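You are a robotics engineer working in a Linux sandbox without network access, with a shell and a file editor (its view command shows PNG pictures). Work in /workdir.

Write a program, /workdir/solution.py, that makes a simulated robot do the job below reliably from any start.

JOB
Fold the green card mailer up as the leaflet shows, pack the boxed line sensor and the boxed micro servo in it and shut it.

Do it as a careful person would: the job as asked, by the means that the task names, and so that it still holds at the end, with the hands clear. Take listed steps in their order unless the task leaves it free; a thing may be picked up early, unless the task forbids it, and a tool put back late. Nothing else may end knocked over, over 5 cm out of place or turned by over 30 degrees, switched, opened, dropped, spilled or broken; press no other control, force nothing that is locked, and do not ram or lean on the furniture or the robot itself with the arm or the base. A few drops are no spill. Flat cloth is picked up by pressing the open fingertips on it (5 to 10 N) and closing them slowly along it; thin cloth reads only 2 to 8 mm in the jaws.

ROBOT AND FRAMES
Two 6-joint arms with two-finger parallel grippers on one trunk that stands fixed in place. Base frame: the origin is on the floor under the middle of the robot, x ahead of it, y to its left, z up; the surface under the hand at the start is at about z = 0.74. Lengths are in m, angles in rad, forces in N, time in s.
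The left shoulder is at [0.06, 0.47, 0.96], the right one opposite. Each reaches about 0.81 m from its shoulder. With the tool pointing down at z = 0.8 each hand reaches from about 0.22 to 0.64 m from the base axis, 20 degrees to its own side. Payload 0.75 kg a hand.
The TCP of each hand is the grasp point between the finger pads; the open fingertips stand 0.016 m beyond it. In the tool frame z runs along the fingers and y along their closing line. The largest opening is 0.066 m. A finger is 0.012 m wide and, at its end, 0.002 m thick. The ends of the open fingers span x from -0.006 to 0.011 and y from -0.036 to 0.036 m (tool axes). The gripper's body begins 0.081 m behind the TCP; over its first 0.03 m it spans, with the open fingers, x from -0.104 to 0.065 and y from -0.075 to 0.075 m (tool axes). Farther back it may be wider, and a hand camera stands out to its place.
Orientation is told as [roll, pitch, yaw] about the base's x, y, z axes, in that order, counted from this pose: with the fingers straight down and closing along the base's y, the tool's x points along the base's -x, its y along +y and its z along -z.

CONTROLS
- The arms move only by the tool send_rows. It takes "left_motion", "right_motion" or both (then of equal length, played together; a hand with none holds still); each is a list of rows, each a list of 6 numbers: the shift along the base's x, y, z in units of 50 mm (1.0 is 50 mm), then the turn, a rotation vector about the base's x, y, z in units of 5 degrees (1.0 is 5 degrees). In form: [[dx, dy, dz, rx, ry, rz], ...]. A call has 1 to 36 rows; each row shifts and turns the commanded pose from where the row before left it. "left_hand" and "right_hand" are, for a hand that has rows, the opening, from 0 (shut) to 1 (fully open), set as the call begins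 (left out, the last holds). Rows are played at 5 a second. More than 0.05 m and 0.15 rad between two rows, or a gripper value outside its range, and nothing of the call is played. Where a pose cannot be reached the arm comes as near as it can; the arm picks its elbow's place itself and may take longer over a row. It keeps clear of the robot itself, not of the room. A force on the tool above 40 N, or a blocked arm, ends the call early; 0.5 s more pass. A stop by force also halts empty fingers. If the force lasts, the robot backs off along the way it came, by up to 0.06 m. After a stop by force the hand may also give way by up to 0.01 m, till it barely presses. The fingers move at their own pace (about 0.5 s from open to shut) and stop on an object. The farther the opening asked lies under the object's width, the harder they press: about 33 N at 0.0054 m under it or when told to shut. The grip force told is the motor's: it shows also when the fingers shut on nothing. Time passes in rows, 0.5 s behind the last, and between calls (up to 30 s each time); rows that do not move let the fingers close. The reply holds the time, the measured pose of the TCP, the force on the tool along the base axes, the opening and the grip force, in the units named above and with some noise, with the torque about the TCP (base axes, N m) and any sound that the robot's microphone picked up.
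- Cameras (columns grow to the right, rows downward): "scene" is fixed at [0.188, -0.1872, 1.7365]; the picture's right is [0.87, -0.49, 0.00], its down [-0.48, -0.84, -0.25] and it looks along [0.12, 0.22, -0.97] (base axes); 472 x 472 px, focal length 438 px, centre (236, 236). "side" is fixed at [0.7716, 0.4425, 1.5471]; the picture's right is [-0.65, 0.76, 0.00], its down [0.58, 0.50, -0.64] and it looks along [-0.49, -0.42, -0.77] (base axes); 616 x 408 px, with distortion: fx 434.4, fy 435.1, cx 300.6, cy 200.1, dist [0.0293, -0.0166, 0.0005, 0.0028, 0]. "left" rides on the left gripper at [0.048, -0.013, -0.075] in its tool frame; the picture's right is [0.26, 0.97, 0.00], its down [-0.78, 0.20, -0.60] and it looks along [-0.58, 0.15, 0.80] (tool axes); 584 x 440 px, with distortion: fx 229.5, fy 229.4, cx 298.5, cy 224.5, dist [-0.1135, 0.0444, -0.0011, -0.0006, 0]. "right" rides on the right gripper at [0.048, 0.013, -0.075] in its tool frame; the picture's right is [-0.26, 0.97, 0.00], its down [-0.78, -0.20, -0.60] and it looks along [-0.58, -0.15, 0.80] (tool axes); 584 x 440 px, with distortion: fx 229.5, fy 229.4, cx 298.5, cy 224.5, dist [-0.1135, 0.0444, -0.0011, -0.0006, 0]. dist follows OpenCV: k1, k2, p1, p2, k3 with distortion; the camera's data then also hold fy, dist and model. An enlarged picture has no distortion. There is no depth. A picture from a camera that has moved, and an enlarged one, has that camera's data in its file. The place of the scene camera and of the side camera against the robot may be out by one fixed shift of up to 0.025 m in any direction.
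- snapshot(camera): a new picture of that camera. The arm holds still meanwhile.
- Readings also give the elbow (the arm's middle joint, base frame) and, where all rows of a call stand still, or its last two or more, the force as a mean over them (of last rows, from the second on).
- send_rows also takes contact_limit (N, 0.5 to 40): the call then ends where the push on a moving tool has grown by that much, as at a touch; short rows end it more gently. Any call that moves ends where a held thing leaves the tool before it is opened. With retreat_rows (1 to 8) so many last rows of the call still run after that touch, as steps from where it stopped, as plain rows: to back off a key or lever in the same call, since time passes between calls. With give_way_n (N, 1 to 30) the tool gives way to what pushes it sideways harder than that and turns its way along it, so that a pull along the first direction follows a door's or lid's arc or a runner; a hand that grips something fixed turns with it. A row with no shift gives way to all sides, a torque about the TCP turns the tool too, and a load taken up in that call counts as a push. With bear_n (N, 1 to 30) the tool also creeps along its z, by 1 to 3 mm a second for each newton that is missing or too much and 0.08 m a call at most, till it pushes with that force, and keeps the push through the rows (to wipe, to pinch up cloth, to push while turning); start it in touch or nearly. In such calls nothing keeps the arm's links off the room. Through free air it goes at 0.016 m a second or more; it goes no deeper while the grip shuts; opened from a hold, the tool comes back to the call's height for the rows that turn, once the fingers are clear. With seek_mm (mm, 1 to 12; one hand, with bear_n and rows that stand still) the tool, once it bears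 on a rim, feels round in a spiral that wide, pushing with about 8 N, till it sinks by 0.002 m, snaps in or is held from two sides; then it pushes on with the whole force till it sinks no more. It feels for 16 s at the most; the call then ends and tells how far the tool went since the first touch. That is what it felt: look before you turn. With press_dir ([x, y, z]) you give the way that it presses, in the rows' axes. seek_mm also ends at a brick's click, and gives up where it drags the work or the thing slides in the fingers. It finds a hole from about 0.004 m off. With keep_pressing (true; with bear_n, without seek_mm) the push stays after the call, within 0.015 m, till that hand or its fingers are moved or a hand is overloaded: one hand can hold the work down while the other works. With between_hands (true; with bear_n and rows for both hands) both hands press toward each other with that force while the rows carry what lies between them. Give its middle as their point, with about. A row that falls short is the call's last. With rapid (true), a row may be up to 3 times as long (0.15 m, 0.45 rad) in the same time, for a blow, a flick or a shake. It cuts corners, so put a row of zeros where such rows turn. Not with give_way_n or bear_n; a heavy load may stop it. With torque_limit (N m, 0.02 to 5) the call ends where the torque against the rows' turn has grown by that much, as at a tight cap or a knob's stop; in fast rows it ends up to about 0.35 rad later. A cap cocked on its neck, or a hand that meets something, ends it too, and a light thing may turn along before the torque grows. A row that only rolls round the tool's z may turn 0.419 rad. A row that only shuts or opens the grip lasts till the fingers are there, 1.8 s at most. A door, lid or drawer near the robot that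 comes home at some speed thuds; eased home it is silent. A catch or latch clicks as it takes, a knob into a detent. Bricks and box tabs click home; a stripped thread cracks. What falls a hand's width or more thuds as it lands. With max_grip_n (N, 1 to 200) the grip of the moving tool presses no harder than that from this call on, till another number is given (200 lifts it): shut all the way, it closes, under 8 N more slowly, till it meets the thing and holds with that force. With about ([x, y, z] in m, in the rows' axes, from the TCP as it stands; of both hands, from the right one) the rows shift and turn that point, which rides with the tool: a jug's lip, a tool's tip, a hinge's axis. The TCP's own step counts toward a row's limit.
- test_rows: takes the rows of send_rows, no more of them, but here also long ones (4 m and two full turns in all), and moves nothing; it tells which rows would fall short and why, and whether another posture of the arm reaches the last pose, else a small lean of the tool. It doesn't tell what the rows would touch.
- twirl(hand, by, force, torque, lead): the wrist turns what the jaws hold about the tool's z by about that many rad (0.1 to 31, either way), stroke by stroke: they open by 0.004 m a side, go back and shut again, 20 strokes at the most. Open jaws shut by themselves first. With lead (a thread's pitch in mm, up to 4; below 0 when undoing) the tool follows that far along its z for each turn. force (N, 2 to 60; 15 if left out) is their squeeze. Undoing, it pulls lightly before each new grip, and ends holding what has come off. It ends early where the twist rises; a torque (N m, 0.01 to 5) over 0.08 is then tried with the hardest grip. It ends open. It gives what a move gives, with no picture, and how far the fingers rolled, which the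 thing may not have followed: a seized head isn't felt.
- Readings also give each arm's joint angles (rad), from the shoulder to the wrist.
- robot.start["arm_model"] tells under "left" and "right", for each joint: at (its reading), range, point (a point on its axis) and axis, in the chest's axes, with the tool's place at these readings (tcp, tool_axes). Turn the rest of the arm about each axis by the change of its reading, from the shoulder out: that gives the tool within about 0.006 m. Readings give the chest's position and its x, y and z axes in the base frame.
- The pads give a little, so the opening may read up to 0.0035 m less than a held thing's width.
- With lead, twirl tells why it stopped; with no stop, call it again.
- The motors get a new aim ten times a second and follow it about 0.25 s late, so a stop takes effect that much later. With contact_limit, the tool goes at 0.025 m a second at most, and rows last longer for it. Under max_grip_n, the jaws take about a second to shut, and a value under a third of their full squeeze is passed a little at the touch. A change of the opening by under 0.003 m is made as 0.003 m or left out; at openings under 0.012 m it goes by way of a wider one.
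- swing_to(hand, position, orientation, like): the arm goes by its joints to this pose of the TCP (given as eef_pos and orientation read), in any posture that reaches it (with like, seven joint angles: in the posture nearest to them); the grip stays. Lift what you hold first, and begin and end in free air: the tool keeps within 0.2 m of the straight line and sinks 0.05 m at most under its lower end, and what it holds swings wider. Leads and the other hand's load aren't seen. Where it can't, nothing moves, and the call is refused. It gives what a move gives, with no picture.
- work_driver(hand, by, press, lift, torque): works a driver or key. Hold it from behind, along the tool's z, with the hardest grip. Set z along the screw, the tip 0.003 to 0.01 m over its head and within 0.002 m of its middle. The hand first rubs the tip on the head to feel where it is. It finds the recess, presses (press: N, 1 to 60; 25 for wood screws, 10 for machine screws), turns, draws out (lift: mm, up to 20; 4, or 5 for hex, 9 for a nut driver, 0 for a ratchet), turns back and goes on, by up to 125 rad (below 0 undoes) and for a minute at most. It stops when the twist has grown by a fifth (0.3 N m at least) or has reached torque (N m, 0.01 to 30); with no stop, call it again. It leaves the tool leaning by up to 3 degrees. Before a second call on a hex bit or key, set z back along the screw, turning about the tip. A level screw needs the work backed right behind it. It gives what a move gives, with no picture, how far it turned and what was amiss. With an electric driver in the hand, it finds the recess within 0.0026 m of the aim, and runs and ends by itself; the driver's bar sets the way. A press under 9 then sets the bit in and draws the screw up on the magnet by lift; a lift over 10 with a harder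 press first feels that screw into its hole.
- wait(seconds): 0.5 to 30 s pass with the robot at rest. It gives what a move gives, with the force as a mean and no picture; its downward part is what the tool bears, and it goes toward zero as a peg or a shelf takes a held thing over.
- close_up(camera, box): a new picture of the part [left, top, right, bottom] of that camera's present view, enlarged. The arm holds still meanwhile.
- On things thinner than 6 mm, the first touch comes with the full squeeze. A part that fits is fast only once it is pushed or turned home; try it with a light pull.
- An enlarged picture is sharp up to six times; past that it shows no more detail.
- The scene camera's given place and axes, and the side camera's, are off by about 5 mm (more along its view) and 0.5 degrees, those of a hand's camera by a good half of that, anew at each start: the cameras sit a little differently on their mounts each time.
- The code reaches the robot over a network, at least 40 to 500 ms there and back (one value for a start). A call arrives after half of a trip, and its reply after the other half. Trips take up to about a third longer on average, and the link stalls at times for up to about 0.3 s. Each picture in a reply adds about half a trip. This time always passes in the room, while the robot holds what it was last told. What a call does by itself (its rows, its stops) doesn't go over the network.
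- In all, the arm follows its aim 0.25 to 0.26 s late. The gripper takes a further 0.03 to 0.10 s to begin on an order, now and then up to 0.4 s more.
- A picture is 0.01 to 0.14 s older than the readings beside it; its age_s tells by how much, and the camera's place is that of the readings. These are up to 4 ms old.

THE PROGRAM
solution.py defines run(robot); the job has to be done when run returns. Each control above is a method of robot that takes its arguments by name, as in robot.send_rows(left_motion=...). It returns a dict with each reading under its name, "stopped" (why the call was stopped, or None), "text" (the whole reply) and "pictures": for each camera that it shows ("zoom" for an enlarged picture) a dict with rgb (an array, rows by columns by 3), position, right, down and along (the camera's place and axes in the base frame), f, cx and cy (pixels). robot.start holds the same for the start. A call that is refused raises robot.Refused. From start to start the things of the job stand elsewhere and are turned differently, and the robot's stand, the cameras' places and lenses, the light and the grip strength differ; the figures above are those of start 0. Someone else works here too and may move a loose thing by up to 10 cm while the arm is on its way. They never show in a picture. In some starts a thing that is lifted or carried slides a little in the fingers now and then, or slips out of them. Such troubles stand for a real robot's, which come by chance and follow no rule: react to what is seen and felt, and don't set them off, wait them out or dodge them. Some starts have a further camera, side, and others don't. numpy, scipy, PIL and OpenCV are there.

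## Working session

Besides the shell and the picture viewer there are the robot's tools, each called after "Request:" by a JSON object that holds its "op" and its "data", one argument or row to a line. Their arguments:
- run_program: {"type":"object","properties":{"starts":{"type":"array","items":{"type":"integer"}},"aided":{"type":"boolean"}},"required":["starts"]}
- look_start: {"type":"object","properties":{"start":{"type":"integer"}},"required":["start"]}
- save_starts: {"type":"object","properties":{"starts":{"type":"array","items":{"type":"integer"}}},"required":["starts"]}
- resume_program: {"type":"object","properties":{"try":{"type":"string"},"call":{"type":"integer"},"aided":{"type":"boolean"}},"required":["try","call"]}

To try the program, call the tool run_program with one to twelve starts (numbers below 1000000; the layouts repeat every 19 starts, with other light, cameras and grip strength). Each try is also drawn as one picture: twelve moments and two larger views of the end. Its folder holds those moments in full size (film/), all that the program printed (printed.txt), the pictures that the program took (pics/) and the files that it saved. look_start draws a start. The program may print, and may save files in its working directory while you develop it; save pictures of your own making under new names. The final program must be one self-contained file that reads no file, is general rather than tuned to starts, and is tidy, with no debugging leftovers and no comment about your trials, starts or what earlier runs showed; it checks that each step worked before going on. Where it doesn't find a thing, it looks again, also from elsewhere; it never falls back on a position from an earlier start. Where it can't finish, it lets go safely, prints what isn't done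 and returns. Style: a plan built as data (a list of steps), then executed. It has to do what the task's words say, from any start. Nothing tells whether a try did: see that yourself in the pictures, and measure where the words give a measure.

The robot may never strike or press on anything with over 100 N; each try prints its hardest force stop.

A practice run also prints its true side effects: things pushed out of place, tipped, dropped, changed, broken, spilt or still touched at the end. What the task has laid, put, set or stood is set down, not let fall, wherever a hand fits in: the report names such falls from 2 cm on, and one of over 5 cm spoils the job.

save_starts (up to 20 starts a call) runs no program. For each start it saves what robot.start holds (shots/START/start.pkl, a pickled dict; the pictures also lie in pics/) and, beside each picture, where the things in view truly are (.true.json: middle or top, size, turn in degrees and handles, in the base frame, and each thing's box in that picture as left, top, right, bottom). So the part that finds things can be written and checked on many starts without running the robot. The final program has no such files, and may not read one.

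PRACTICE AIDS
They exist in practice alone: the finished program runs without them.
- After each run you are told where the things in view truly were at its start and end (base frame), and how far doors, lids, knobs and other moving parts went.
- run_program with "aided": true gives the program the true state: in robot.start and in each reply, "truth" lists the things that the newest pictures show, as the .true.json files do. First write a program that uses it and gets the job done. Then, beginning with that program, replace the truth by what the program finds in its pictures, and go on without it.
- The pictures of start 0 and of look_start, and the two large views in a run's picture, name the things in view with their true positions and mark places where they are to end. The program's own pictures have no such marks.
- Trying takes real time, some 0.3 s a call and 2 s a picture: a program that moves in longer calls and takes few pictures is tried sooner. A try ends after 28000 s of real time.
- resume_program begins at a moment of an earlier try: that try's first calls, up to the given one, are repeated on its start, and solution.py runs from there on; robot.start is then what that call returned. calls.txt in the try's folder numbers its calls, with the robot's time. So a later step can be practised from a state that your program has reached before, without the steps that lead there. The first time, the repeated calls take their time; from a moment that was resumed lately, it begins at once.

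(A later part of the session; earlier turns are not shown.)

Request:
{"op": "run_program", "data": {
  "starts": [130,131,132,133,134,135,136,137,138,139,140,141],
  "aided": false
}}

```text
start 130: the program ran to its end; ended at 963 s after 414 calls; force stops 0; side effects: none; picture: runs/073_start130/film.png
truly, at the start (base frame, m): green card mailer middle [0.327, 0.015, 0.741], turned -103.0 degrees; boxed line sensor middle [0.391, -0.33, 0.748], turned -123.0 degrees; green card mailer inside top [0.331, 0.014, 0.743], turned -103.0 degrees; boxed micro servo middle [0.396, 0.341, 0.748], turned -74.0 degrees; green card mailer right wall top middle [0.291, -0.137, 0.741], turned to 0.0 degrees (shut 90.0, open 0.0); green card mailer right inner wall middle [0.284, -0.168, 0.741], turned to 0.0 degrees (shut 90.0, open 0.0); green card mailer right outer wall middle [0.299, -0.105, 0.741], turned to -0.0 degrees (shut 90.0, open 0.0); green card mailer right back ear middle [0.381, -0.114, 0.741], turned to 0.0 degrees (shut 90.0, open 0.0); green card mailer left outer wall middle [0.356, 0.135, 0.741], turned to -0.0 degrees (shut 90.0, open 0.0); green card mailer left wall top middle [0.363, 0.167, 0.741], turned to 0.0 degrees (shut 90.0, open 0.0); green card mailer left front ear middle [0.274, 0.145, 0.741], turned to -0.0 degrees (shut 90.0, open 0.0); green card mailer left inner wall middle [0.371, 0.198, 0.741], turned to 0.0 degrees (shut 90.0, open 0.0); green card mailer right front ear middle [0.221, -0.076, 0.741], turned to -0.0 degrees (shut 90.0, open 0.0); green card mailer right lid wing middle [0.465, -0.124, 0.741], turned to 0.0 degrees (shut 90.0, open 0.0); green card mailer left back ear middle [0.434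, 0.107, 0.741], turned to 0.0 degrees (shut 90.0, open 0.0); green card mailer front wall middle [0.246, 0.034, 0.741], turned to 0.0 degrees (shut 90.0, open 0.0)
truly, at the end (base frame, m): green card mailer middle [0.384, 0.004, 0.741], turned -88.0 degrees; boxed line sensor middle [0.388, -0.027, 0.751], turned 2.0 degrees; green card mailer inside top [0.388, 0.005, 0.743], turned -88.0 degrees; boxed micro servo middle [0.384, 0.044, 0.751], turned -177.0 degrees; green card mailer left wall top middle [0.381, 0.095, 0.801], turned to 81.8 degrees (shut 90.0, open 0.0); green card mailer right wall top middle [0.388, -0.086, 0.801], turned to 89.2 degrees (shut 90.0, open 0.0); green card mailer left front ear middle [0.348, 0.093, 0.771], turned to 89.4 degrees (shut 90.0, open 0.0); green card mailer left outer wall middle [0.38, 0.098, 0.771], turned to 89.6 degrees (shut 90.0, open 0.0); green card mailer right front ear middle [0.355, -0.087, 0.771], turned to 89.7 degrees (shut 90.0, open 0.0); green card mailer left inner wall middle [0.381, 0.091, 0.772], turned to 97.5 degrees (shut 90.0, open 0.0); green card mailer right outer wall middle [0.388, -0.089, 0.771], turned to 89.5 degrees (shut 90.0, open 0.0); green card mailer left lid wing middle [0.382, 0.085, 0.777], turned to 92.9 degrees (shut 90.0, open 0.0); green card mailer left back ear middle [0.41, 0.096, 0.769], turned to 89.5 degrees (shut 90.0, open 0.0); green card mailer right inner wall middle [0.388, -0.082, 0.772], turned to 90.1 degrees (shut 90.0, open 0.0); green card mailer right lid wing middle [0.388, -0.076, 0.777], turned to 94.8 degrees (shut 90.0, open 0.0); green card mailer right back ear middle [0.417, -0.084, 0.769], turned to 89.5 degrees (shut 90.0, open 0.0)
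truly, parts that move: green card mailer right wall top turns from 90 (shut) to 0 (open) degrees: 0 at the start, -1 to 98.9 on the way, 89.2 at the end; green card mailer right inner wall turns from 90 (shut) to 0 (open) degrees: 0 at the start, 0 to 109.4 on the way, 90.1 at the end; green card mailer right outer wall turns from 90 (shut) to 0 (open) degrees: -0 at the start, -1.8 to 90.5 on the way, 89.5 at the end; green card mailer right back ear turns from 90 (shut) to 0 (open) degrees: 0 at the start, -62.4 to 154.1 on the way, 89.5 at the end; green card mailer left outer wall turns from 90 (shut) to 0 (open) degrees: -0 at the start, -0 to 90.8 on the way, 89.6 at the end; green card mailer left wall top turns from 90 (shut) to 0 (open) degrees: 0 at the start, -0.2 to 98.8 on the way, 81.8 at the end; green card mailer left front ear turns from 90 (shut) to 0 (open) degrees: -0 at the start, -55.1 to 153 on the way, 89.4 at the end; green card mailer left inner wall turns from 90 (shut) to 0 (open) degrees: 0 at the start, 0 to 109.7 on the way, 97.5 at the end
The mailer is folded, packed and shut.

start 131: the program ran to its end; ended at 954 s after 448 calls; force stops 0; side effects: none; picture: runs/073_start131/film.png
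truly, at the start (base frame, m): green card mailer middle [0.357, 0.042, 0.741], turned -119.0 degrees; boxed line sensor middle [0.459, -0.289, 0.748], turned -67.0 degrees; green card mailer inside top [0.361, 0.04, 0.743], turned -119.0 degrees; boxed micro servo middle [0.404, 0.387, 0.748], turned -97.0 degrees; green card mailer right back ear middle [0.375, -0.097, 0.741], turned to 0.0 degrees (shut 90.0, open 0.0); green card mailer right wall top middle [0.282, -0.095, 0.741], turned to 0.0 degrees (shut 90.0, open 0.0); green card mailer right outer wall middle [0.298, -0.066, 0.741], turned to -0.0 degrees (shut 90.0, open 0.0); green card mailer right inner wall middle [0.267, -0.123, 0.741], turned to 0.0 degrees (shut 90.0, open 0.0); green card mailer left inner wall middle [0.448, 0.207, 0.741], turned to 0.0 degrees (shut 90.0, open 0.0); green card mailer right lid wing middle [0.453, -0.129, 0.741], turned to 0.0 degrees (shut 90.0, open 0.0); green card mailer left wall top middle [0.432, 0.179, 0.741], turned to 0.0 degrees (shut 90.0, open 0.0); green card mailer left front ear middle [0.34, 0.181, 0.741], turned to -0.0 degrees (shut 90.0, open 0.0); green card mailer right front ear middle [0.231, -0.018, 0.741], turned to -0.0 degrees (shut 90.0, open 0.0); green card mailer left outer wall middle [0.416, 0.15, 0.741], turned to -0.0 degrees (shut 90.0, open 0.0); green card mailer back wall middle [0.431, 0.002, 0.741], turned to -0.0 degrees (shut 90.0, open 0.0); green card mailer lid middle [0.502, -0.038, 0.741], turned to -0.0 degrees (shut 90.0, open 0.0)
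truly, at the end (base frame, m): green card mailer middle [0.386, -0.001, 0.741], turned -89.0 degrees; boxed line sensor middle [0.387, -0.032, 0.751], turned 2.0 degrees; green card mailer inside top [0.39, -0.001, 0.743], turned -89.0 degrees; boxed micro servo middle [0.386, 0.038, 0.751], turned 180.0 degrees; green card mailer left wall top middle [0.384, 0.09, 0.801], turned to 80.9 degrees (shut 90.0, open 0.0); green card mailer right wall top middle [0.388, -0.091, 0.801], turned to 87.4 degrees (shut 90.0, open 0.0); green card mailer left front ear middle [0.351, 0.089, 0.771], turned to 89.5 degrees (shut 90.0, open 0.0); green card mailer left outer wall middle [0.384, 0.093, 0.771], turned to 89.6 degrees (shut 90.0, open 0.0); green card mailer right front ear middle [0.355, -0.091, 0.771], turned to 89.7 degrees (shut 90.0, open 0.0); green card mailer left inner wall middle [0.384, 0.086, 0.773], turned to 98.3 degrees (shut 90.0, open 0.0); green card mailer right outer wall middle [0.388, -0.094, 0.771], turned to 89.5 degrees (shut 90.0, open 0.0); green card mailer left lid wing middle [0.385, 0.08, 0.777], turned to 93.2 degrees (shut 90.0, open 0.0); green card mailer left back ear middle [0.413, 0.09, 0.769], turned to 89.5 degrees (shut 90.0, open 0.0); green card mailer right inner wall middle [0.388, -0.087, 0.772], turned to 91.8 degrees (shut 90.0, open 0.0); green card mailer right lid wing middle [0.388, -0.081, 0.777], turned to 94.0 degrees (shut 90.0, open 0.0); green card mailer right back ear middle [0.417, -0.09, 0.769], turned to 89.5 degrees (shut 90.0, open 0.0)
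truly, parts that move: green card mailer right back ear turns from 90 (shut) to 0 (open) degrees: 0 at the start, -62.1 to 154.2 on the way, 89.5 at the end; green card mailer right wall top turns from 90 (shut) to 0 (open) degrees: 0 at the start, -1.1 to 98.9 on the way, 87.4 at the end; green card mailer right outer wall turns from 90 (shut) to 0 (open) degrees: -0 at the start, -0.3 to 91.1 on the way, 89.5 at the end; green card mailer right inner wall turns from 90 (shut) to 0 (open) degrees: 0 at the start, 0 to 110.1 on the way, 91.8 at the end; green card mailer left inner wall turns from 90 (shut) to 0 (open) degrees: 0 at the start, 0 to 109.6 on the way, 98.3 at the end; green card mailer right lid wing turns from 90 (shut) to 0 (open) degrees: 0 at the start, 0 to 161.4 on the way, 94 at the end; green card mailer left wall top turns from 90 (shut) to 0 (open) degrees: 0 at the start, -0.2 to 98.3 on the way, 80.9 at the end; green card mailer left front ear turns from 90 (shut) to 0 (open) degrees: -0 at the start, -61.1 to 153.5 on the way, 89.5 at the end
The mailer is folded, packed and shut.

start 132: the program ran to its end; ended at 845 s after 415 calls; force stops 0; side effects: none; picture: runs/073_start132/film.png
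truly, at the start (base frame, m): green card mailer middle [0.335, -0.022, 0.741], turned -109.0 degrees; boxed line sensor middle [0.439, -0.288, 0.748], turned -99.0 degrees; green card mailer inside top [0.339, -0.024, 0.743], turned -109.0 degrees; boxed micro servo middle [0.456, 0.344, 0.748], turned -112.0 degrees; green card mailer right outer wall middle [0.296, -0.139, 0.741], turned to -0.0 degrees (shut 90.0, open 0.0); green card mailer right back ear middle [0.377, -0.156, 0.741], turned to 0.0 degrees (shut 90.0, open 0.0); green card mailer right wall top middle [0.285, -0.17, 0.741], turned to 0.0 degrees (shut 90.0, open 0.0); green card mailer right inner wall middle [0.275, -0.201, 0.741], turned to 0.0 degrees (shut 90.0, open 0.0); green card mailer back wall middle [0.414, -0.049, 0.741], turned to -0.0 degrees (shut 90.0, open 0.0); green card mailer right front ear middle [0.221, -0.104, 0.741], turned to -0.0 degrees (shut 90.0, open 0.0); green card mailer right lid wing middle [0.459, -0.174, 0.741], turned to 0.0 degrees (shut 90.0, open 0.0); green card mailer front wall middle [0.256, 0.004, 0.741], turned to 0.0 degrees (shut 90.0, open 0.0); green card mailer left front ear middle [0.293, 0.111, 0.741], turned to -0.0 degrees (shut 90.0, open 0.0); green card mailer left wall top middle [0.385, 0.125, 0.741], turned to 0.0 degrees (shut 90.0, open 0.0); green card mailer lid middle [0.492, -0.075, 0.741], turned to -0.0 degrees (shut 90.0, open 0.0); green card mailer left outer wall middle [0.374, 0.094, 0.741], turned to -0.0 degrees (shut 90.0, open 0.0)
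truly, at the end (base frame, m): green card mailer middle [0.395, 0.008, 0.741], turned -93.0 degrees; boxed line sensor middle [0.393, -0.026, 0.751], turned -4.0 degrees; green card mailer inside top [0.399, 0.008, 0.743], turned -93.0 degrees; boxed micro servo middle [0.406, 0.046, 0.751], turned 177.0 degrees; green card mailer left wall top middle [0.399, 0.098, 0.801], turned to 81.5 degrees (shut 90.0, open 0.0); green card mailer right wall top middle [0.391, -0.082, 0.8], turned to 90.7 degrees (shut 90.0, open 0.0); green card mailer left front ear middle [0.367, 0.1, 0.771], turned to 89.5 degrees (shut 90.0, open 0.0); green card mailer left outer wall middle [0.399, 0.101, 0.771], turned to 89.6 degrees (shut 90.0, open 0.0); green card mailer left inner wall middle [0.399, 0.094, 0.773], turned to 97.7 degrees (shut 90.0, open 0.0); green card mailer left lid wing middle [0.399, 0.089, 0.777], turned to 92.1 degrees (shut 90.0, open 0.0); green card mailer right front ear middle [0.359, -0.081, 0.771], turned to 89.4 degrees (shut 90.0, open 0.0); green card mailer right outer wall middle [0.391, -0.085, 0.771], turned to 89.5 degrees (shut 90.0, open 0.0); green card mailer left back ear middle [0.429, 0.097, 0.769], turned to 89.5 degrees (shut 90.0, open 0.0); green card mailer right inner wall middle [0.391, -0.078, 0.771], turned to 88.6 degrees (shut 90.0, open 0.0); green card mailer right lid wing middle [0.392, -0.073, 0.777], turned to 92.8 degrees (shut 90.0, open 0.0); green card mailer right back ear middle [0.42, -0.083, 0.769], turned to 89.5 degrees (shut 90.0, open 0.0)
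truly, parts that move: green card mailer right outer wall turns from 90 (shut) to 0 (open) degrees: -0 at the start, -0.7 to 90.5 on the way, 89.5 at the end; green card mailer right back ear turns from 90 (shut) to 0 (open) degrees: 0 at the start, -62.8 to 152.4 on the way, 89.5 at the end; green card mailer right wall top turns from 90 (shut) to 0 (open) degrees: 0 at the start, -0.9 to 98.2 on the way, 90.7 at the end; green card mailer right inner wall turns from 90 (shut) to 0 (open) degrees: 0 at the start, 0 to 109.4 on the way, 88.6 at the end; green card mailer back wall turns from 90 (shut) to 0 (open) degrees: -0 at the start, -0.1 to 157.6 on the way, 91.3 at the end; green card mailer right front ear turns from 90 (shut) to 0 (open) degrees: -0 at the start, -67.2 to 151.9 on the way, 89.4 at the end; green card mailer right lid wing turns from 90 (shut) to 0 (open) degrees: 0 at the start, 0 to 159.1 on the way, 92.8 at the end; green card mailer front wall turns from 90 (shut) to 0 (open) degrees: 0 at the start, 0 to 159.6 on the way, 86.5 at the end
The mailer is folded, packed and shut.

start 133: the program ran to its end; ended at 901 s after 414 calls; force stops 0; side effects: none; picture: runs/073_start133/film.png
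truly, at the start (base frame, m): green card mailer middle [0.332, -0.052, 0.741], turned -90.0 degrees; boxed line sensor middle [0.369, -0.335, 0.748], turned -106.0 degrees; green card mailer inside top [0.336, -0.052, 0.743], turned -90.0 degrees; boxed micro servo middle [0.408, 0.312, 0.748], turned -118.0 degrees; green card mailer left wall top middle [0.332, 0.104, 0.741], turned to 0.0 degrees (shut 90.0, open 0.0); green card mailer left outer wall middle [0.332, 0.071, 0.741], turned to -0.0 degrees (shut 90.0, open 0.0); green card mailer left inner wall middle [0.332, 0.136, 0.741], turned to 0.0 degrees (shut 90.0, open 0.0); green card mailer left back ear middle [0.414, 0.062, 0.741], turned to 0.0 degrees (shut 90.0, open 0.0); green card mailer left front ear middle [0.25, 0.062, 0.741], turned to -0.0 degrees (shut 90.0, open 0.0); green card mailer right inner wall middle [0.333, -0.24, 0.741], turned to 0.0 degrees (shut 90.0, open 0.0); green card mailer right back ear middle [0.415, -0.165, 0.741], turned to 0.0 degrees (shut 90.0, open 0.0); green card mailer right wall top middle [0.333, -0.208, 0.741], turned to 0.0 degrees (shut 90.0, open 0.0); green card mailer right outer wall middle [0.332, -0.175, 0.741], turned to -0.0 degrees (shut 90.0, open 0.0); green card mailer right lid wing middle [0.498, -0.155, 0.741], turned to 0.0 degrees (shut 90.0, open 0.0); green card mailer left lid wing middle [0.498, 0.052, 0.741], turned to 0.0 degrees (shut 90.0, open 0.0); green card mailer right front ear middle [0.25, -0.166, 0.741], turned to -0.0 degrees (shut 90.0, open 0.0)
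truly, at the end (base frame, m): green card mailer middle [0.395, -0.002, 0.741], turned -89.0 degrees; boxed line sensor middle [0.397, -0.035, 0.751], turned 0.0 degrees; green card mailer inside top [0.399, -0.002, 0.743], turned -89.0 degrees; boxed micro servo middle [0.399, 0.034, 0.751], turned -179.0 degrees; green card mailer right wall top middle [0.396, -0.092, 0.801], turned to 82.0 degrees (shut 90.0, open 0.0); green card mailer left wall top middle [0.394, 0.088, 0.801], turned to 87.5 degrees (shut 90.0, open 0.0); green card mailer right front ear middle [0.364, -0.093, 0.771], turned to 89.5 degrees (shut 90.0, open 0.0); green card mailer right outer wall middle [0.396, -0.096, 0.771], turned to 89.6 degrees (shut 90.0, open 0.0); green card mailer right inner wall middle [0.396, -0.088, 0.772], turned to 97.2 degrees (shut 90.0, open 0.0); green card mailer right lid wing middle [0.396, -0.083, 0.777], turned to 94.1 degrees (shut 90.0, open 0.0); green card mailer left front ear middle [0.361, 0.088, 0.771], turned to 89.6 degrees (shut 90.0, open 0.0); green card mailer right back ear middle [0.426, -0.092, 0.769], turned to 89.5 degrees (shut 90.0, open 0.0); green card mailer left outer wall middle [0.393, 0.091, 0.771], turned to 89.5 degrees (shut 90.0, open 0.0); green card mailer left inner wall middle [0.394, 0.084, 0.772], turned to 91.8 degrees (shut 90.0, open 0.0); green card mailer left lid wing middle [0.394, 0.079, 0.777], turned to 92.2 degrees (shut 90.0, open 0.0); green card mailer left back ear middle [0.423, 0.088, 0.769], turned to 89.5 degrees (shut 90.0, open 0.0)
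truly, parts that move: green card mailer left wall top turns from 90 (shut) to 0 (open) degrees: 0 at the start, -0.2 to 98.9 on the way, 87.5 at the end; green card mailer left outer wall turns from 90 (shut) to 0 (open) degrees: -0 at the start, -0 to 90.5 on the way, 89.5 at the end; green card mailer left inner wall turns from 90 (shut) to 0 (open) degrees: 0 at the start, 0 to 109.8 on the way, 91.8 at the end; green card mailer left back ear turns from 90 (shut) to 0 (open) degrees: 0 at the start, -61.3 to 152.6 on the way, 89.5 at the end; green card mailer left front ear turns from 90 (shut) to 0 (open) degrees: -0 at the start, -57 to 153.2 on the way, 89.6 at the end; green card mailer right inner wall turns from 90 (shut) to 0 (open) degrees: 0 at the start, 0 to 109.5 on the way, 97.2 at the end; green card mailer right back ear turns from 90 (shut) to 0 (open) degrees: 0 at the start, -62.4 to 153.3 on the way, 89.5 at the end; green card mailer right wall top turns from 90 (shut) to 0 (open) degrees: 0 at the start, -0.9 to 98.9 on the way, 82 at the end
The mailer is folded, packed and shut.

start 134: the program ran to its end; ended at 843 s after 406 calls; force stops 0; side effects: none; picture: runs/073_start134/film.png
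truly, at the start (base frame, m): green card mailer middle [0.312, -0.067, 0.741], turned -59.0 degrees; boxed line sensor middle [0.358, -0.329, 0.748], turned -87.0 degrees; green card mailer inside top [0.316, -0.065, 0.743], turned -59.0 degrees; boxed micro servo middle [0.404, 0.285, 0.748], turned -67.0 degrees; green card mailer right outer wall middle [0.375, -0.173, 0.741], turned to -0.0 degrees (shut 90.0, open 0.0); green card mailer right wall top middle [0.391, -0.201, 0.741], turned to 0.0 degrees (shut 90.0, open 0.0); green card mailer right inner wall middle [0.408, -0.229, 0.741], turned to 0.0 degrees (shut 90.0, open 0.0); green card mailer right front ear middle [0.299, -0.206, 0.741], turned to -0.0 degrees (shut 90.0, open 0.0); green card mailer right back ear middle [0.441, -0.123, 0.741], turned to 0.0 degrees (shut 90.0, open 0.0); green card mailer front wall middle [0.24, -0.109, 0.741], turned to 0.0 degrees (shut 90.0, open 0.0); green card mailer back wall middle [0.384, -0.024, 0.741], turned to -0.0 degrees (shut 90.0, open 0.0); green card mailer right lid wing middle [0.508, -0.071, 0.741], turned to 0.0 degrees (shut 90.0, open 0.0); green card mailer left wall top middle [0.233, 0.067, 0.741], turned to 0.0 degrees (shut 90.0, open 0.0); green card mailer left inner wall middle [0.216, 0.095, 0.741], turned to 0.0 degrees (shut 90.0, open 0.0); green card mailer left back ear middle [0.325, 0.073, 0.741], turned to 0.0 degrees (shut 90.0, open 0.0); green card mailer left outer wall middle [0.249, 0.039, 0.741], turned to -0.0 degrees (shut 90.0, open 0.0)
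truly, at the end (base frame, m): green card mailer middle [0.396, 0.006, 0.741], turned -92.0 degrees; boxed line sensor middle [0.401, -0.028, 0.751], turned -4.0 degrees; green card mailer inside top [0.4, 0.006, 0.743], turned -92.0 degrees; boxed micro servo middle [0.399, 0.045, 0.751], turned 179.0 degrees; green card mailer left wall top middle [0.4, 0.097, 0.801], turned to 80.5 degrees (shut 90.0, open 0.0); green card mailer right wall top middle [0.393, -0.084, 0.801], turned to 89.8 degrees (shut 90.0, open 0.0); green card mailer left front ear middle [0.368, 0.098, 0.771], turned to 89.5 degrees (shut 90.0, open 0.0); green card mailer left outer wall middle [0.4, 0.1, 0.771], turned to 89.6 degrees (shut 90.0, open 0.0); green card mailer left inner wall middle [0.4, 0.093, 0.773], turned to 98.7 degrees (shut 90.0, open 0.0); green card mailer left lid wing middle [0.4, 0.089, 0.777], turned to 89.3 degrees (shut 90.0, open 0.0); green card mailer right front ear middle [0.361, -0.082, 0.771], turned to 89.4 degrees (shut 90.0, open 0.0); green card mailer right outer wall middle [0.392, -0.087, 0.771], turned to 89.5 degrees (shut 90.0, open 0.0); green card mailer left back ear middle [0.429, 0.095, 0.769], turned to 89.5 degrees (shut 90.0, open 0.0); green card mailer right inner wall middle [0.393, -0.08, 0.772], turned to 89.5 degrees (shut 90.0, open 0.0); green card mailer right lid wing middle [0.394, -0.075, 0.777], turned to 92.8 degrees (shut 90.0, open 0.0); green card mailer right back ear middle [0.422, -0.085, 0.769], turned to 89.5 degrees (shut 90.0, open 0.0)
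truly, parts that move: green card mailer right outer wall turns from 90 (shut) to 0 (open) degrees: -0 at the start, -0.3 to 90.5 on the way, 89.5 at the end; green card mailer right wall top turns from 90 (shut) to 0 (open) degrees: 0 at the start, -1 to 99.2 on the way, 89.8 at the end; green card mailer right inner wall turns from 90 (shut) to 0 (open) degrees: 0 at the start, 0 to 108.9 on the way, 89.5 at the end; green card mailer right front ear turns from 90 (shut) to 0 (open) degrees: -0 at the start, -50.3 to 149.9 on the way, 89.4 at the end; green card mailer right back ear turns from 90 (shut) to 0 (open) degrees: 0 at the start, -64.7 to 153.1 on the way, 89.5 at the end; green card mailer front wall turns from 90 (shut) to 0 (open) degrees: 0 at the start, 0 to 154.4 on the way, 86.7 at the end; green card mailer back wall turns from 90 (shut) to 0 (open) degrees: -0 at the start, -0.1 to 158.1 on the way, 91.3 at the end; green card mailer right lid wing turns from 90 (shut) to 0 (open) degrees: 0 at the start, 0 to 159.7 on the way, 92.8 at the end
The mailer is folded, packed and shut.

start 135: the program ran to its end; ended at 969 s after 475 calls; force stops 0; side effects: none; picture: runs/073_start135/film.png
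truly, at the start (base frame, m): green card mailer middle [0.302, 0.018, 0.741], turned -121.0 degrees; boxed line sensor middle [0.352, -0.291, 0.748], turned -59.0 degrees; green card mailer inside top [0.306, 0.016, 0.743], turned -121.0 degrees; boxed micro servo middle [0.338, 0.313, 0.748], turned -102.0 degrees; green card mailer right lid wing middle [0.392, -0.156, 0.741], turned to 0.0 degrees (shut 90.0, open 0.0); green card mailer left inner wall middle [0.398, 0.18, 0.741], turned to 0.0 degrees (shut 90.0, open 0.0); green card mailer left wall top middle [0.382, 0.152, 0.741], turned to 0.0 degrees (shut 90.0, open 0.0); green card mailer left outer wall middle [0.365, 0.124, 0.741], turned to -0.0 degrees (shut 90.0, open 0.0); green card mailer right back ear middle [0.315, -0.122, 0.741], turned to 0.0 degrees (shut 90.0, open 0.0); green card mailer left front ear middle [0.29, 0.158, 0.741], turned to -0.0 degrees (shut 90.0, open 0.0); green card mailer lid middle [0.445, -0.066, 0.741], turned to -0.0 degrees (shut 90.0, open 0.0); green card mailer back wall middle [0.374, -0.025, 0.741], turned to -0.0 degrees (shut 90.0, open 0.0); green card mailer left back ear middle [0.431, 0.074, 0.741], turned to 0.0 degrees (shut 90.0, open 0.0); green card mailer tuck flap middle [0.512, -0.106, 0.741], turned to -0.0 degrees (shut 90.0, open 0.0); green card mailer right outer wall middle [0.24, -0.088, 0.741], turned to -0.0 degrees (shut 90.0, open 0.0); green card mailer right wall top middle [0.223, -0.116, 0.741], turned to 0.0 degrees (shut 90.0, open 0.0)
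truly, at the end (base frame, m): green card mailer middle [0.396, -0.002, 0.741], turned -92.0 degrees; boxed line sensor middle [0.402, -0.035, 0.751], turned -4.0 degrees; green card mailer inside top [0.4, -0.002, 0.743], turned -92.0 degrees; boxed micro servo middle [0.399, 0.036, 0.751], turned 179.0 degrees; green card mailer left wall top middle [0.399, 0.089, 0.801], turned to 80.5 degrees (shut 90.0, open 0.0); green card mailer right wall top middle [0.393, -0.092, 0.801], turned to 89.2 degrees (shut 90.0, open 0.0); green card mailer left front ear middle [0.367, 0.09, 0.771], turned to 89.5 degrees (shut 90.0, open 0.0); green card mailer left outer wall middle [0.399, 0.092, 0.771], turned to 89.6 degrees (shut 90.0, open 0.0); green card mailer right front ear middle [0.361, -0.091, 0.771], turned to 89.6 degrees (shut 90.0, open 0.0); green card mailer right outer wall middle [0.393, -0.095, 0.771], turned to 89.5 degrees (shut 90.0, open 0.0); green card mailer left inner wall middle [0.399, 0.085, 0.773], turned to 98.7 degrees (shut 90.0, open 0.0); green card mailer left lid wing middle [0.399, 0.079, 0.777], turned to 92.5 degrees (shut 90.0, open 0.0); green card mailer right inner wall middle [0.393, -0.088, 0.772], turned to 90.1 degrees (shut 90.0, open 0.0); green card mailer right lid wing middle [0.394, -0.082, 0.777], turned to 93.2 degrees (shut 90.0, open 0.0); green card mailer left back ear middle [0.429, 0.087, 0.769], turned to 89.5 degrees (shut 90.0, open 0.0); green card mailer right back ear middle [0.423, -0.093, 0.769], turned to 89.5 degrees (shut 90.0, open 0.0)
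truly, parts that move: green card mailer right lid wing turns from 90 (shut) to 0 (open) degrees: 0 at the start, -0.3 to 160.3 on the way, 93.2 at the end; green card mailer left inner wall turns from 90 (shut) to 0 (open) degrees: 0 at the start, 0 to 110.8 on the way, 98.7 at the end; green card mailer left wall top turns from 90 (shut) to 0 (open) degrees: 0 at the start, -0.2 to 99.4 on the way, 80.5 at the end; green card mailer left outer wall turns from 90 (shut) to 0 (open) degrees: -0 at the start, -0 to 90.5 on the way, 89.6 at the end; green card mailer right back ear turns from 90 (shut) to 0 (open) degrees: 0 at the start, -53.6 to 151.1 on the way, 89.5 at the end; green card mailer left front ear turns from 90 (shut) to 0 (open) degrees: -0 at the start, -66.8 to 152.4 on the way, 89.5 at the end; green card mailer lid turns from 90 (shut) to 0 (open) degrees: -0 at the start, -16.6 to 91.2 on the way, 91.2 at the end; green card mailer back wall turns from 90 (shut) to 0 (open) degrees: -0 at the start, -0.1 to 155.3 on the way, 91.3 at the end
The mailer is folded, packed and shut.

start 136: the program ran to its end; ended at 855 s after 416 calls; force stops 0; side effects: none; picture: runs/073_start136/film.png
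truly, at the start (base frame, m): green card mailer middle [0.367, 0.048, 0.741], turned -109.0 degrees; boxed line sensor middle [0.418, -0.215, 0.748], turned -63.0 degrees; green card mailer inside top [0.371, 0.046, 0.743], turned -109.0 degrees; boxed micro servo middle [0.398, 0.408, 0.748], turned -97.0 degrees; green card mailer right wall top middle [0.316, -0.099, 0.741], turned to 0.0 degrees (shut 90.0, open 0.0); green card mailer right outer wall middle [0.327, -0.068, 0.741], turned to -0.0 degrees (shut 90.0, open 0.0); green card mailer right inner wall middle [0.305, -0.13, 0.741], turned to 0.0 degrees (shut 90.0, open 0.0); green card mailer right back ear middle [0.407, -0.087, 0.741], turned to 0.0 degrees (shut 90.0, open 0.0); green card mailer right front ear middle [0.252, -0.033, 0.741], turned to -0.0 degrees (shut 90.0, open 0.0); green card mailer left inner wall middle [0.429, 0.225, 0.741], turned to 0.0 degrees (shut 90.0, open 0.0); green card mailer left wall top middle [0.419, 0.195, 0.741], turned to 0.0 degrees (shut 90.0, open 0.0); green card mailer right lid wing middle [0.49, -0.105, 0.741], turned to 0.0 degrees (shut 90.0, open 0.0); green card mailer left outer wall middle [0.408, 0.164, 0.741], turned to -0.0 degrees (shut 90.0, open 0.0); green card mailer back wall middle [0.446, 0.02, 0.741], turned to -0.0 degrees (shut 90.0, open 0.0); green card mailer left front ear middle [0.327, 0.182, 0.741], turned to -0.0 degrees (shut 90.0, open 0.0); green card mailer front wall middle [0.289, 0.075, 0.741], turned to 0.0 degrees (shut 90.0, open 0.0)
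truly, at the end (base frame, m): green card mailer middle [0.381, 0.004, 0.741], turned -89.0 degrees; boxed line sensor middle [0.38, -0.03, 0.751], turned 1.0 degrees; green card mailer inside top [0.385, 0.005, 0.743], turned -89.0 degrees; boxed micro servo middle [0.385, 0.04, 0.751], turned -179.0 degrees; green card mailer right wall top middle [0.383, -0.086, 0.801], turned to 88.8 degrees (shut 90.0, open 0.0); green card mailer left wall top middle [0.379, 0.095, 0.801], turned to 87.1 degrees (shut 90.0, open 0.0); green card mailer right front ear middle [0.351, -0.086, 0.771], turned to 89.4 degrees (shut 90.0, open 0.0); green card mailer right outer wall middle [0.383, -0.089, 0.771], turned to 89.5 degrees (shut 90.0, open 0.0); green card mailer left front ear middle [0.347, 0.094, 0.771], turned to 89.5 degrees (shut 90.0, open 0.0); green card mailer left outer wall middle [0.379, 0.098, 0.771], turned to 89.5 degrees (shut 90.0, open 0.0); green card mailer right inner wall middle [0.383, -0.082, 0.772], turned to 90.5 degrees (shut 90.0, open 0.0); green card mailer right lid wing middle [0.384, -0.076, 0.777], turned to 94.0 degrees (shut 90.0, open 0.0); green card mailer left inner wall middle [0.379, 0.091, 0.772], turned to 92.2 degrees (shut 90.0, open 0.0); green card mailer left lid wing middle [0.38, 0.085, 0.777], turned to 95.0 degrees (shut 90.0, open 0.0); green card mailer right back ear middle [0.413, -0.085, 0.769], turned to 89.5 degrees (shut 90.0, open 0.0); green card mailer left back ear middle [0.408, 0.095, 0.769], turned to 89.5 degrees (shut 90.0, open 0.0)
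truly, parts that move: green card mailer right wall top turns from 90 (shut) to 0 (open) degrees: 0 at the start, -1 to 99.2 on the way, 88.8 at the end; green card mailer right outer wall turns from 90 (shut) to 0 (open) degrees: -0 at the start, -0.3 to 90.5 on the way, 89.5 at the end; green card mailer right inner wall turns from 90 (shut) to 0 (open) degrees: 0 at the start, 0 to 109.4 on the way, 90.5 at the end; green card mailer right back ear turns from 90 (shut) to 0 (open) degrees: 0 at the start, -63.7 to 153.1 on the way, 89.5 at the end; green card mailer right front ear turns from 90 (shut) to 0 (open) degrees: -0 at the start, -52.7 to 152.3 on the way, 89.4 at the end; green card mailer left inner wall turns from 90 (shut) to 0 (open) degrees: 0 at the start, 0 to 109.4 on the way, 92.2 at the end; green card mailer left wall top turns from 90 (shut) to 0 (open) degrees: 0 at the start, -0.1 to 99 on the way, 87.1 at the end; green card mailer right lid wing turns from 90 (shut) to 0 (open) degrees: 0 at the start, -0.5 to 161.6 on the way, 94 at the end
The mailer is folded, packed and shut.

start 137: the program ran to its end; ended at 982 s after 441 calls; force stops 0; side effects: none; picture: runs/073_start137/film.png
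truly, at the start (base frame, m): green card mailer middle [0.306, 0.0, 0.741], turned -108.0 degrees; boxed line sensor middle [0.343, -0.345, 0.748], turned -80.0 degrees; green card mailer inside top [0.31, -0.001, 0.743], turned -108.0 degrees; boxed micro servo middle [0.392, 0.309, 0.748], turned -100.0 degrees; green card mailer right lid wing middle [0.431, -0.15, 0.741], turned to 0.0 degrees (shut 90.0, open 0.0); green card mailer right back ear middle [0.348, -0.134, 0.741], turned to 0.0 degrees (shut 90.0, open 0.0); green card mailer left wall top middle [0.355, 0.148, 0.741], turned to 0.0 degrees (shut 90.0, open 0.0); green card mailer left inner wall middle [0.365, 0.179, 0.741], turned to 0.0 degrees (shut 90.0, open 0.0); green card mailer left outer wall middle [0.345, 0.117, 0.741], turned to -0.0 degrees (shut 90.0, open 0.0); green card mailer left back ear middle [0.42, 0.082, 0.741], turned to 0.0 degrees (shut 90.0, open 0.0); green card mailer right outer wall middle [0.267, -0.117, 0.741], turned to -0.0 degrees (shut 90.0, open 0.0); green card mailer right wall top middle [0.257, -0.148, 0.741], turned to 0.0 degrees (shut 90.0, open 0.0); green card mailer lid middle [0.463, -0.052, 0.741], turned to -0.0 degrees (shut 90.0, open 0.0); green card mailer back wall middle [0.385, -0.026, 0.741], turned to -0.0 degrees (shut 90.0, open 0.0); green card mailer left front ear middle [0.264, 0.134, 0.741], turned to -0.0 degrees (shut 90.0, open 0.0); green card mailer right inner wall middle [0.247, -0.178, 0.741], turned to 0.0 degrees (shut 90.0, open 0.0)
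truly, at the end (base frame, m): green card mailer middle [0.392, 0.002, 0.741], turned -88.0 degrees; boxed line sensor middle [0.394, -0.03, 0.751], turned 2.0 degrees; green card mailer inside top [0.396, 0.002, 0.743], turned -88.0 degrees; boxed micro servo middle [0.395, 0.039, 0.751], turned -176.0 degrees; green card mailer left wall top middle [0.389, 0.092, 0.801], turned to 89.2 degrees (shut 90.0, open 0.0); green card mailer right wall top middle [0.395, -0.088, 0.801], turned to 87.0 degrees (shut 90.0, open 0.0); green card mailer left front ear middle [0.357, 0.091, 0.771], turned to 89.4 degrees (shut 90.0, open 0.0); green card mailer left outer wall middle [0.389, 0.095, 0.771], turned to 89.5 degrees (shut 90.0, open 0.0); green card mailer right front ear middle [0.362, -0.089, 0.771], turned to 89.6 degrees (shut 90.0, open 0.0); green card mailer right outer wall middle [0.395, -0.092, 0.771], turned to 89.5 degrees (shut 90.0, open 0.0); green card mailer left inner wall middle [0.39, 0.088, 0.772], turned to 90.1 degrees (shut 90.0, open 0.0); green card mailer left lid wing middle [0.391, 0.082, 0.777], turned to 94.5 degrees (shut 90.0, open 0.0); green card mailer right inner wall middle [0.395, -0.084, 0.772], turned to 92.2 degrees (shut 90.0, open 0.0); green card mailer right lid wing middle [0.395, -0.078, 0.777], turned to 95.5 degrees (shut 90.0, open 0.0); green card mailer left back ear middle [0.419, 0.093, 0.769], turned to 89.5 degrees (shut 90.0, open 0.0); green card mailer right back ear middle [0.425, -0.087, 0.769], turned to 89.5 degrees (shut 90.0, open 0.0)
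truly, parts that move: green card mailer right lid wing turns from 90 (shut) to 0 (open) degrees: 0 at the start, 0 to 163.7 on the way, 95.5 at the end; green card mailer right back ear turns from 90 (shut) to 0 (open) degrees: 0 at the start, -64.5 to 155.1 on the way, 89.5 at the end; green card mailer left wall top turns from 90 (shut) to 0 (open) degrees: 0 at the start, -0.2 to 98.8 on the way, 89.2 at the end; green card mailer left inner wall turns from 90 (shut) to 0 (open) degrees: 0 at the start, -0.1 to 110 on the way, 90.1 at the end; green card mailer left outer wall turns from 90 (shut) to 0 (open) degrees: -0 at the start, -0 to 90.4 on the way, 89.5 at the end; green card mailer left back ear turns from 90 (shut) to 0 (open) degrees: 0 at the start, -62.7 to 154.7 on the way, 89.5 at the end; green card mailer right outer wall turns from 90 (shut) to 0 (open) degrees: -0 at the start, -2.2 to 90.4 on the way, 89.5 at the end; green card mailer right wall top turns from 90 (shut) to 0 (open) degrees: 0 at the start, -1 to 98.9 on the way, 87 at the end
Setback while trying to pack the boxed line sensor: the boxed line sensor is not between the fingers
The mailer is folded, packed and shut.

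start 138: the program ran to its end; ended at 892 s after 449 calls; force stops 0; side effects: none; picture: runs/073_start138/film.png
truly, at the start (base frame, m): green card mailer middle [0.344, 0.042, 0.741], turned -119.0 degrees; boxed line sensor middle [0.4, -0.221, 0.748], turned -89.0 degrees; green card mailer inside top [0.348, 0.04, 0.743], turned -119.0 degrees; boxed micro servo middle [0.437, 0.369, 0.748], turned -115.0 degrees; green card mailer left inner wall middle [0.437, 0.206, 0.741], turned to 0.0 degrees (shut 90.0, open 0.0); green card mailer left wall top middle [0.421, 0.178, 0.741], turned to 0.0 degrees (shut 90.0, open 0.0); green card mailer left outer wall middle [0.405, 0.149, 0.741], turned to -0.0 degrees (shut 90.0, open 0.0); green card mailer left front ear middle [0.329, 0.181, 0.741], turned to -0.0 degrees (shut 90.0, open 0.0); green card mailer left back ear middle [0.472, 0.101, 0.741], turned to 0.0 degrees (shut 90.0, open 0.0); green card mailer front wall middle [0.272, 0.083, 0.741], turned to 0.0 degrees (shut 90.0, open 0.0); green card mailer right outer wall middle [0.284, -0.065, 0.741], turned to -0.0 degrees (shut 90.0, open 0.0); green card mailer right wall top middle [0.268, -0.094, 0.741], turned to 0.0 degrees (shut 90.0, open 0.0); green card mailer left lid wing middle [0.54, 0.051, 0.741], turned to 0.0 degrees (shut 90.0, open 0.0); green card mailer right inner wall middle [0.252, -0.122, 0.741], turned to 0.0 degrees (shut 90.0, open 0.0); green card mailer back wall middle [0.417, 0.001, 0.741], turned to -0.0 degrees (shut 90.0, open 0.0); green card mailer right front ear middle [0.217, -0.017, 0.741], turned to -0.0 degrees (shut 90.0, open 0.0)
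truly, at the end (base frame, m): green card mailer middle [0.391, 0.002, 0.741], turned -91.0 degrees; boxed line sensor middle [0.393, -0.031, 0.751], turned 0.0 degrees; green card mailer inside top [0.395, 0.002, 0.743], turned -91.0 degrees; boxed micro servo middle [0.396, 0.041, 0.751], turned -180.0 degrees; green card mailer left wall top middle [0.393, 0.092, 0.801], turned to 81.2 degrees (shut 90.0, open 0.0); green card mailer right wall top middle [0.39, -0.088, 0.801], turned to 89.0 degrees (shut 90.0, open 0.0); green card mailer left front ear middle [0.361, 0.093, 0.771], turned to 89.5 degrees (shut 90.0, open 0.0); green card mailer left outer wall middle [0.393, 0.096, 0.771], turned to 89.6 degrees (shut 90.0, open 0.0); green card mailer right front ear middle [0.358, -0.087, 0.771], turned to 89.8 degrees (shut 90.0, open 0.0); green card mailer right outer wall middle [0.39, -0.091, 0.771], turned to 89.5 degrees (shut 90.0, open 0.0); green card mailer left inner wall middle [0.393, 0.089, 0.773], turned to 98.0 degrees (shut 90.0, open 0.0); green card mailer left lid wing middle [0.393, 0.082, 0.777], turned to 94.7 degrees (shut 90.0, open 0.0); green card mailer right inner wall middle [0.39, -0.084, 0.772], turned to 90.3 degrees (shut 90.0, open 0.0); green card mailer right lid wing middle [0.391, -0.078, 0.777], turned to 93.7 degrees (shut 90.0, open 0.0); green card mailer left back ear middle [0.422, 0.092, 0.769], turned to 89.5 degrees (shut 90.0, open 0.0); green card mailer right back ear middle [0.42, -0.088, 0.769], turned to 89.5 degrees (shut 90.0, open 0.0)
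truly, parts that move: green card mailer left inner wall turns from 90 (shut) to 0 (open) degrees: 0 at the start, 0 to 110.3 on the way, 98 at the end; green card mailer left wall top turns from 90 (shut) to 0 (open) degrees: 0 at the start, -0.2 to 98.8 on the way, 81.2 at the end; green card mailer left outer wall turns from 90 (shut) to 0 (open) degrees: -0 at the start, -0 to 90.7 on the way, 89.6 at the end; green card mailer left front ear turns from 90 (shut) to 0 (open) degrees: -0 at the start, -63.9 to 153.3 on the way, 89.5 at the end; green card mailer left back ear turns from 90 (shut) to 0 (open) degrees: 0 at the start, -58.8 to 153 on the way, 89.5 at the end; green card mailer front wall turns from 90 (shut) to 0 (open) degrees: 0 at the start, 0 to 158.5 on the way, 86.4 at the end; green card mailer right outer wall turns from 90 (shut) to 0 (open) degrees: -0 at the start, -0.2 to 90.7 on the way, 89.5 at the end; green card mailer right wall top turns from 90 (shut) to 0 (open) degrees: 0 at the start, -1.1 to 98.2 on the way, 89 at the end
Setback while trying to set the boxed line sensor aside: the boxed line sensor is not between the fingers
The mailer is folded, packed and shut.

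start 139: the program ran to its end; ended at 862 s after 418 calls; force stops 0; side effects: none; picture: runs/073_start139/film.png
truly, at the start (base frame, m): green card mailer middle [0.309, 0.076, 0.741], turned -75.0 degrees; boxed line sensor middle [0.372, -0.298, 0.748], turned -118.0 degrees; green card mailer inside top [0.313, 0.077, 0.743], turned -75.0 degrees; boxed micro servo middle [0.341, 0.377, 0.748], turned -55.0 degrees; green card mailer right wall top middle [0.348, -0.074, 0.741], turned to 0.0 degrees (shut 90.0, open 0.0); green card mailer right outer wall middle [0.34, -0.043, 0.741], turned to -0.0 degrees (shut 90.0, open 0.0); green card mailer right inner wall middle [0.356, -0.106, 0.741], turned to 0.0 degrees (shut 90.0, open 0.0); green card mailer right back ear middle [0.417, -0.013, 0.741], turned to 0.0 degrees (shut 90.0, open 0.0); green card mailer right front ear middle [0.258, -0.054, 0.741], turned to -0.0 degrees (shut 90.0, open 0.0); green card mailer left back ear middle [0.36, 0.207, 0.741], turned to 0.0 degrees (shut 90.0, open 0.0); green card mailer left lid wing middle [0.444, 0.218, 0.741], turned to 0.0 degrees (shut 90.0, open 0.0); green card mailer left inner wall middle [0.262, 0.259, 0.741], turned to 0.0 degrees (shut 90.0, open 0.0); green card mailer left wall top middle [0.27, 0.227, 0.741], turned to 0.0 degrees (shut 90.0, open 0.0); green card mailer back wall middle [0.39, 0.097, 0.741], turned to -0.0 degrees (shut 90.0, open 0.0); green card mailer left outer wall middle [0.278, 0.196, 0.741], turned to -0.0 degrees (shut 90.0, open 0.0); green card mailer right lid wing middle [0.496, 0.018, 0.741], turned to 0.0 degrees (shut 90.0, open 0.0)
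truly, at the end (base frame, m): green card mailer middle [0.398, -0.005, 0.741], turned -89.0 degrees; boxed line sensor middle [0.395, -0.04, 0.751], turned 1.0 degrees; green card mailer inside top [0.402, -0.005, 0.743], turned -89.0 degrees; boxed micro servo middle [0.405, 0.031, 0.751], turned -178.0 degrees; green card mailer right wall top middle [0.4, -0.095, 0.801], turned to 80.9 degrees (shut 90.0, open 0.0); green card mailer left wall top middle [0.396, 0.085, 0.801], turned to 88.6 degrees (shut 90.0, open 0.0); green card mailer right front ear middle [0.367, -0.096, 0.771], turned to 89.5 degrees (shut 90.0, open 0.0); green card mailer right outer wall middle [0.4, -0.099, 0.771], turned to 89.6 degrees (shut 90.0, open 0.0); green card mailer right inner wall middle [0.4, -0.092, 0.773], turned to 98.3 degrees (shut 90.0, open 0.0); green card mailer right lid wing middle [0.4, -0.086, 0.777], turned to 93.7 degrees (shut 90.0, open 0.0); green card mailer left front ear middle [0.364, 0.084, 0.771], turned to 89.6 degrees (shut 90.0, open 0.0); green card mailer left outer wall middle [0.396, 0.088, 0.771], turned to 89.5 degrees (shut 90.0, open 0.0); green card mailer right back ear middle [0.429, -0.095, 0.769], turned to 89.5 degrees (shut 90.0, open 0.0); green card mailer left inner wall middle [0.396, 0.081, 0.772], turned to 90.7 degrees (shut 90.0, open 0.0); green card mailer left lid wing middle [0.397, 0.075, 0.777], turned to 95.6 degrees (shut 90.0, open 0.0); green card mailer left back ear middle [0.426, 0.085, 0.769], turned to 89.5 degrees (shut 90.0, open 0.0)
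truly, parts that move: green card mailer right wall top turns from 90 (shut) to 0 (open) degrees: 0 at the start, -0.9 to 98.7 on the way, 80.9 at the end; green card mailer right outer wall turns from 90 (shut) to 0 (open) degrees: -0 at the start, -2.2 to 91.3 on the way, 89.6 at the end; green card mailer right inner wall turns from 90 (shut) to 0 (open) degrees: 0 at the start, 0 to 109 on the way, 98.3 at the end; green card mailer right back ear turns from 90 (shut) to 0 (open) degrees: 0 at the start, -64.1 to 152.9 on the way, 89.5 at the end; green card mailer right front ear turns from 90 (shut) to 0 (open) degrees: -0 at the start, -32 to 149.9 on the way, 89.5 at the end; green card mailer left back ear turns from 90 (shut) to 0 (open) degrees: 0 at the start, -62.9 to 155.5 on the way, 89.5 at the end; green card mailer left lid wing turns from 90 (shut) to 0 (open) degrees: 0 at the start, -21.1 to 163.2 on the way, 95.6 at the end; green card mailer left inner wall turns from 90 (shut) to 0 (open) degrees: 0 at the start, 0 to 109.9 on the way, 90.7 at the end
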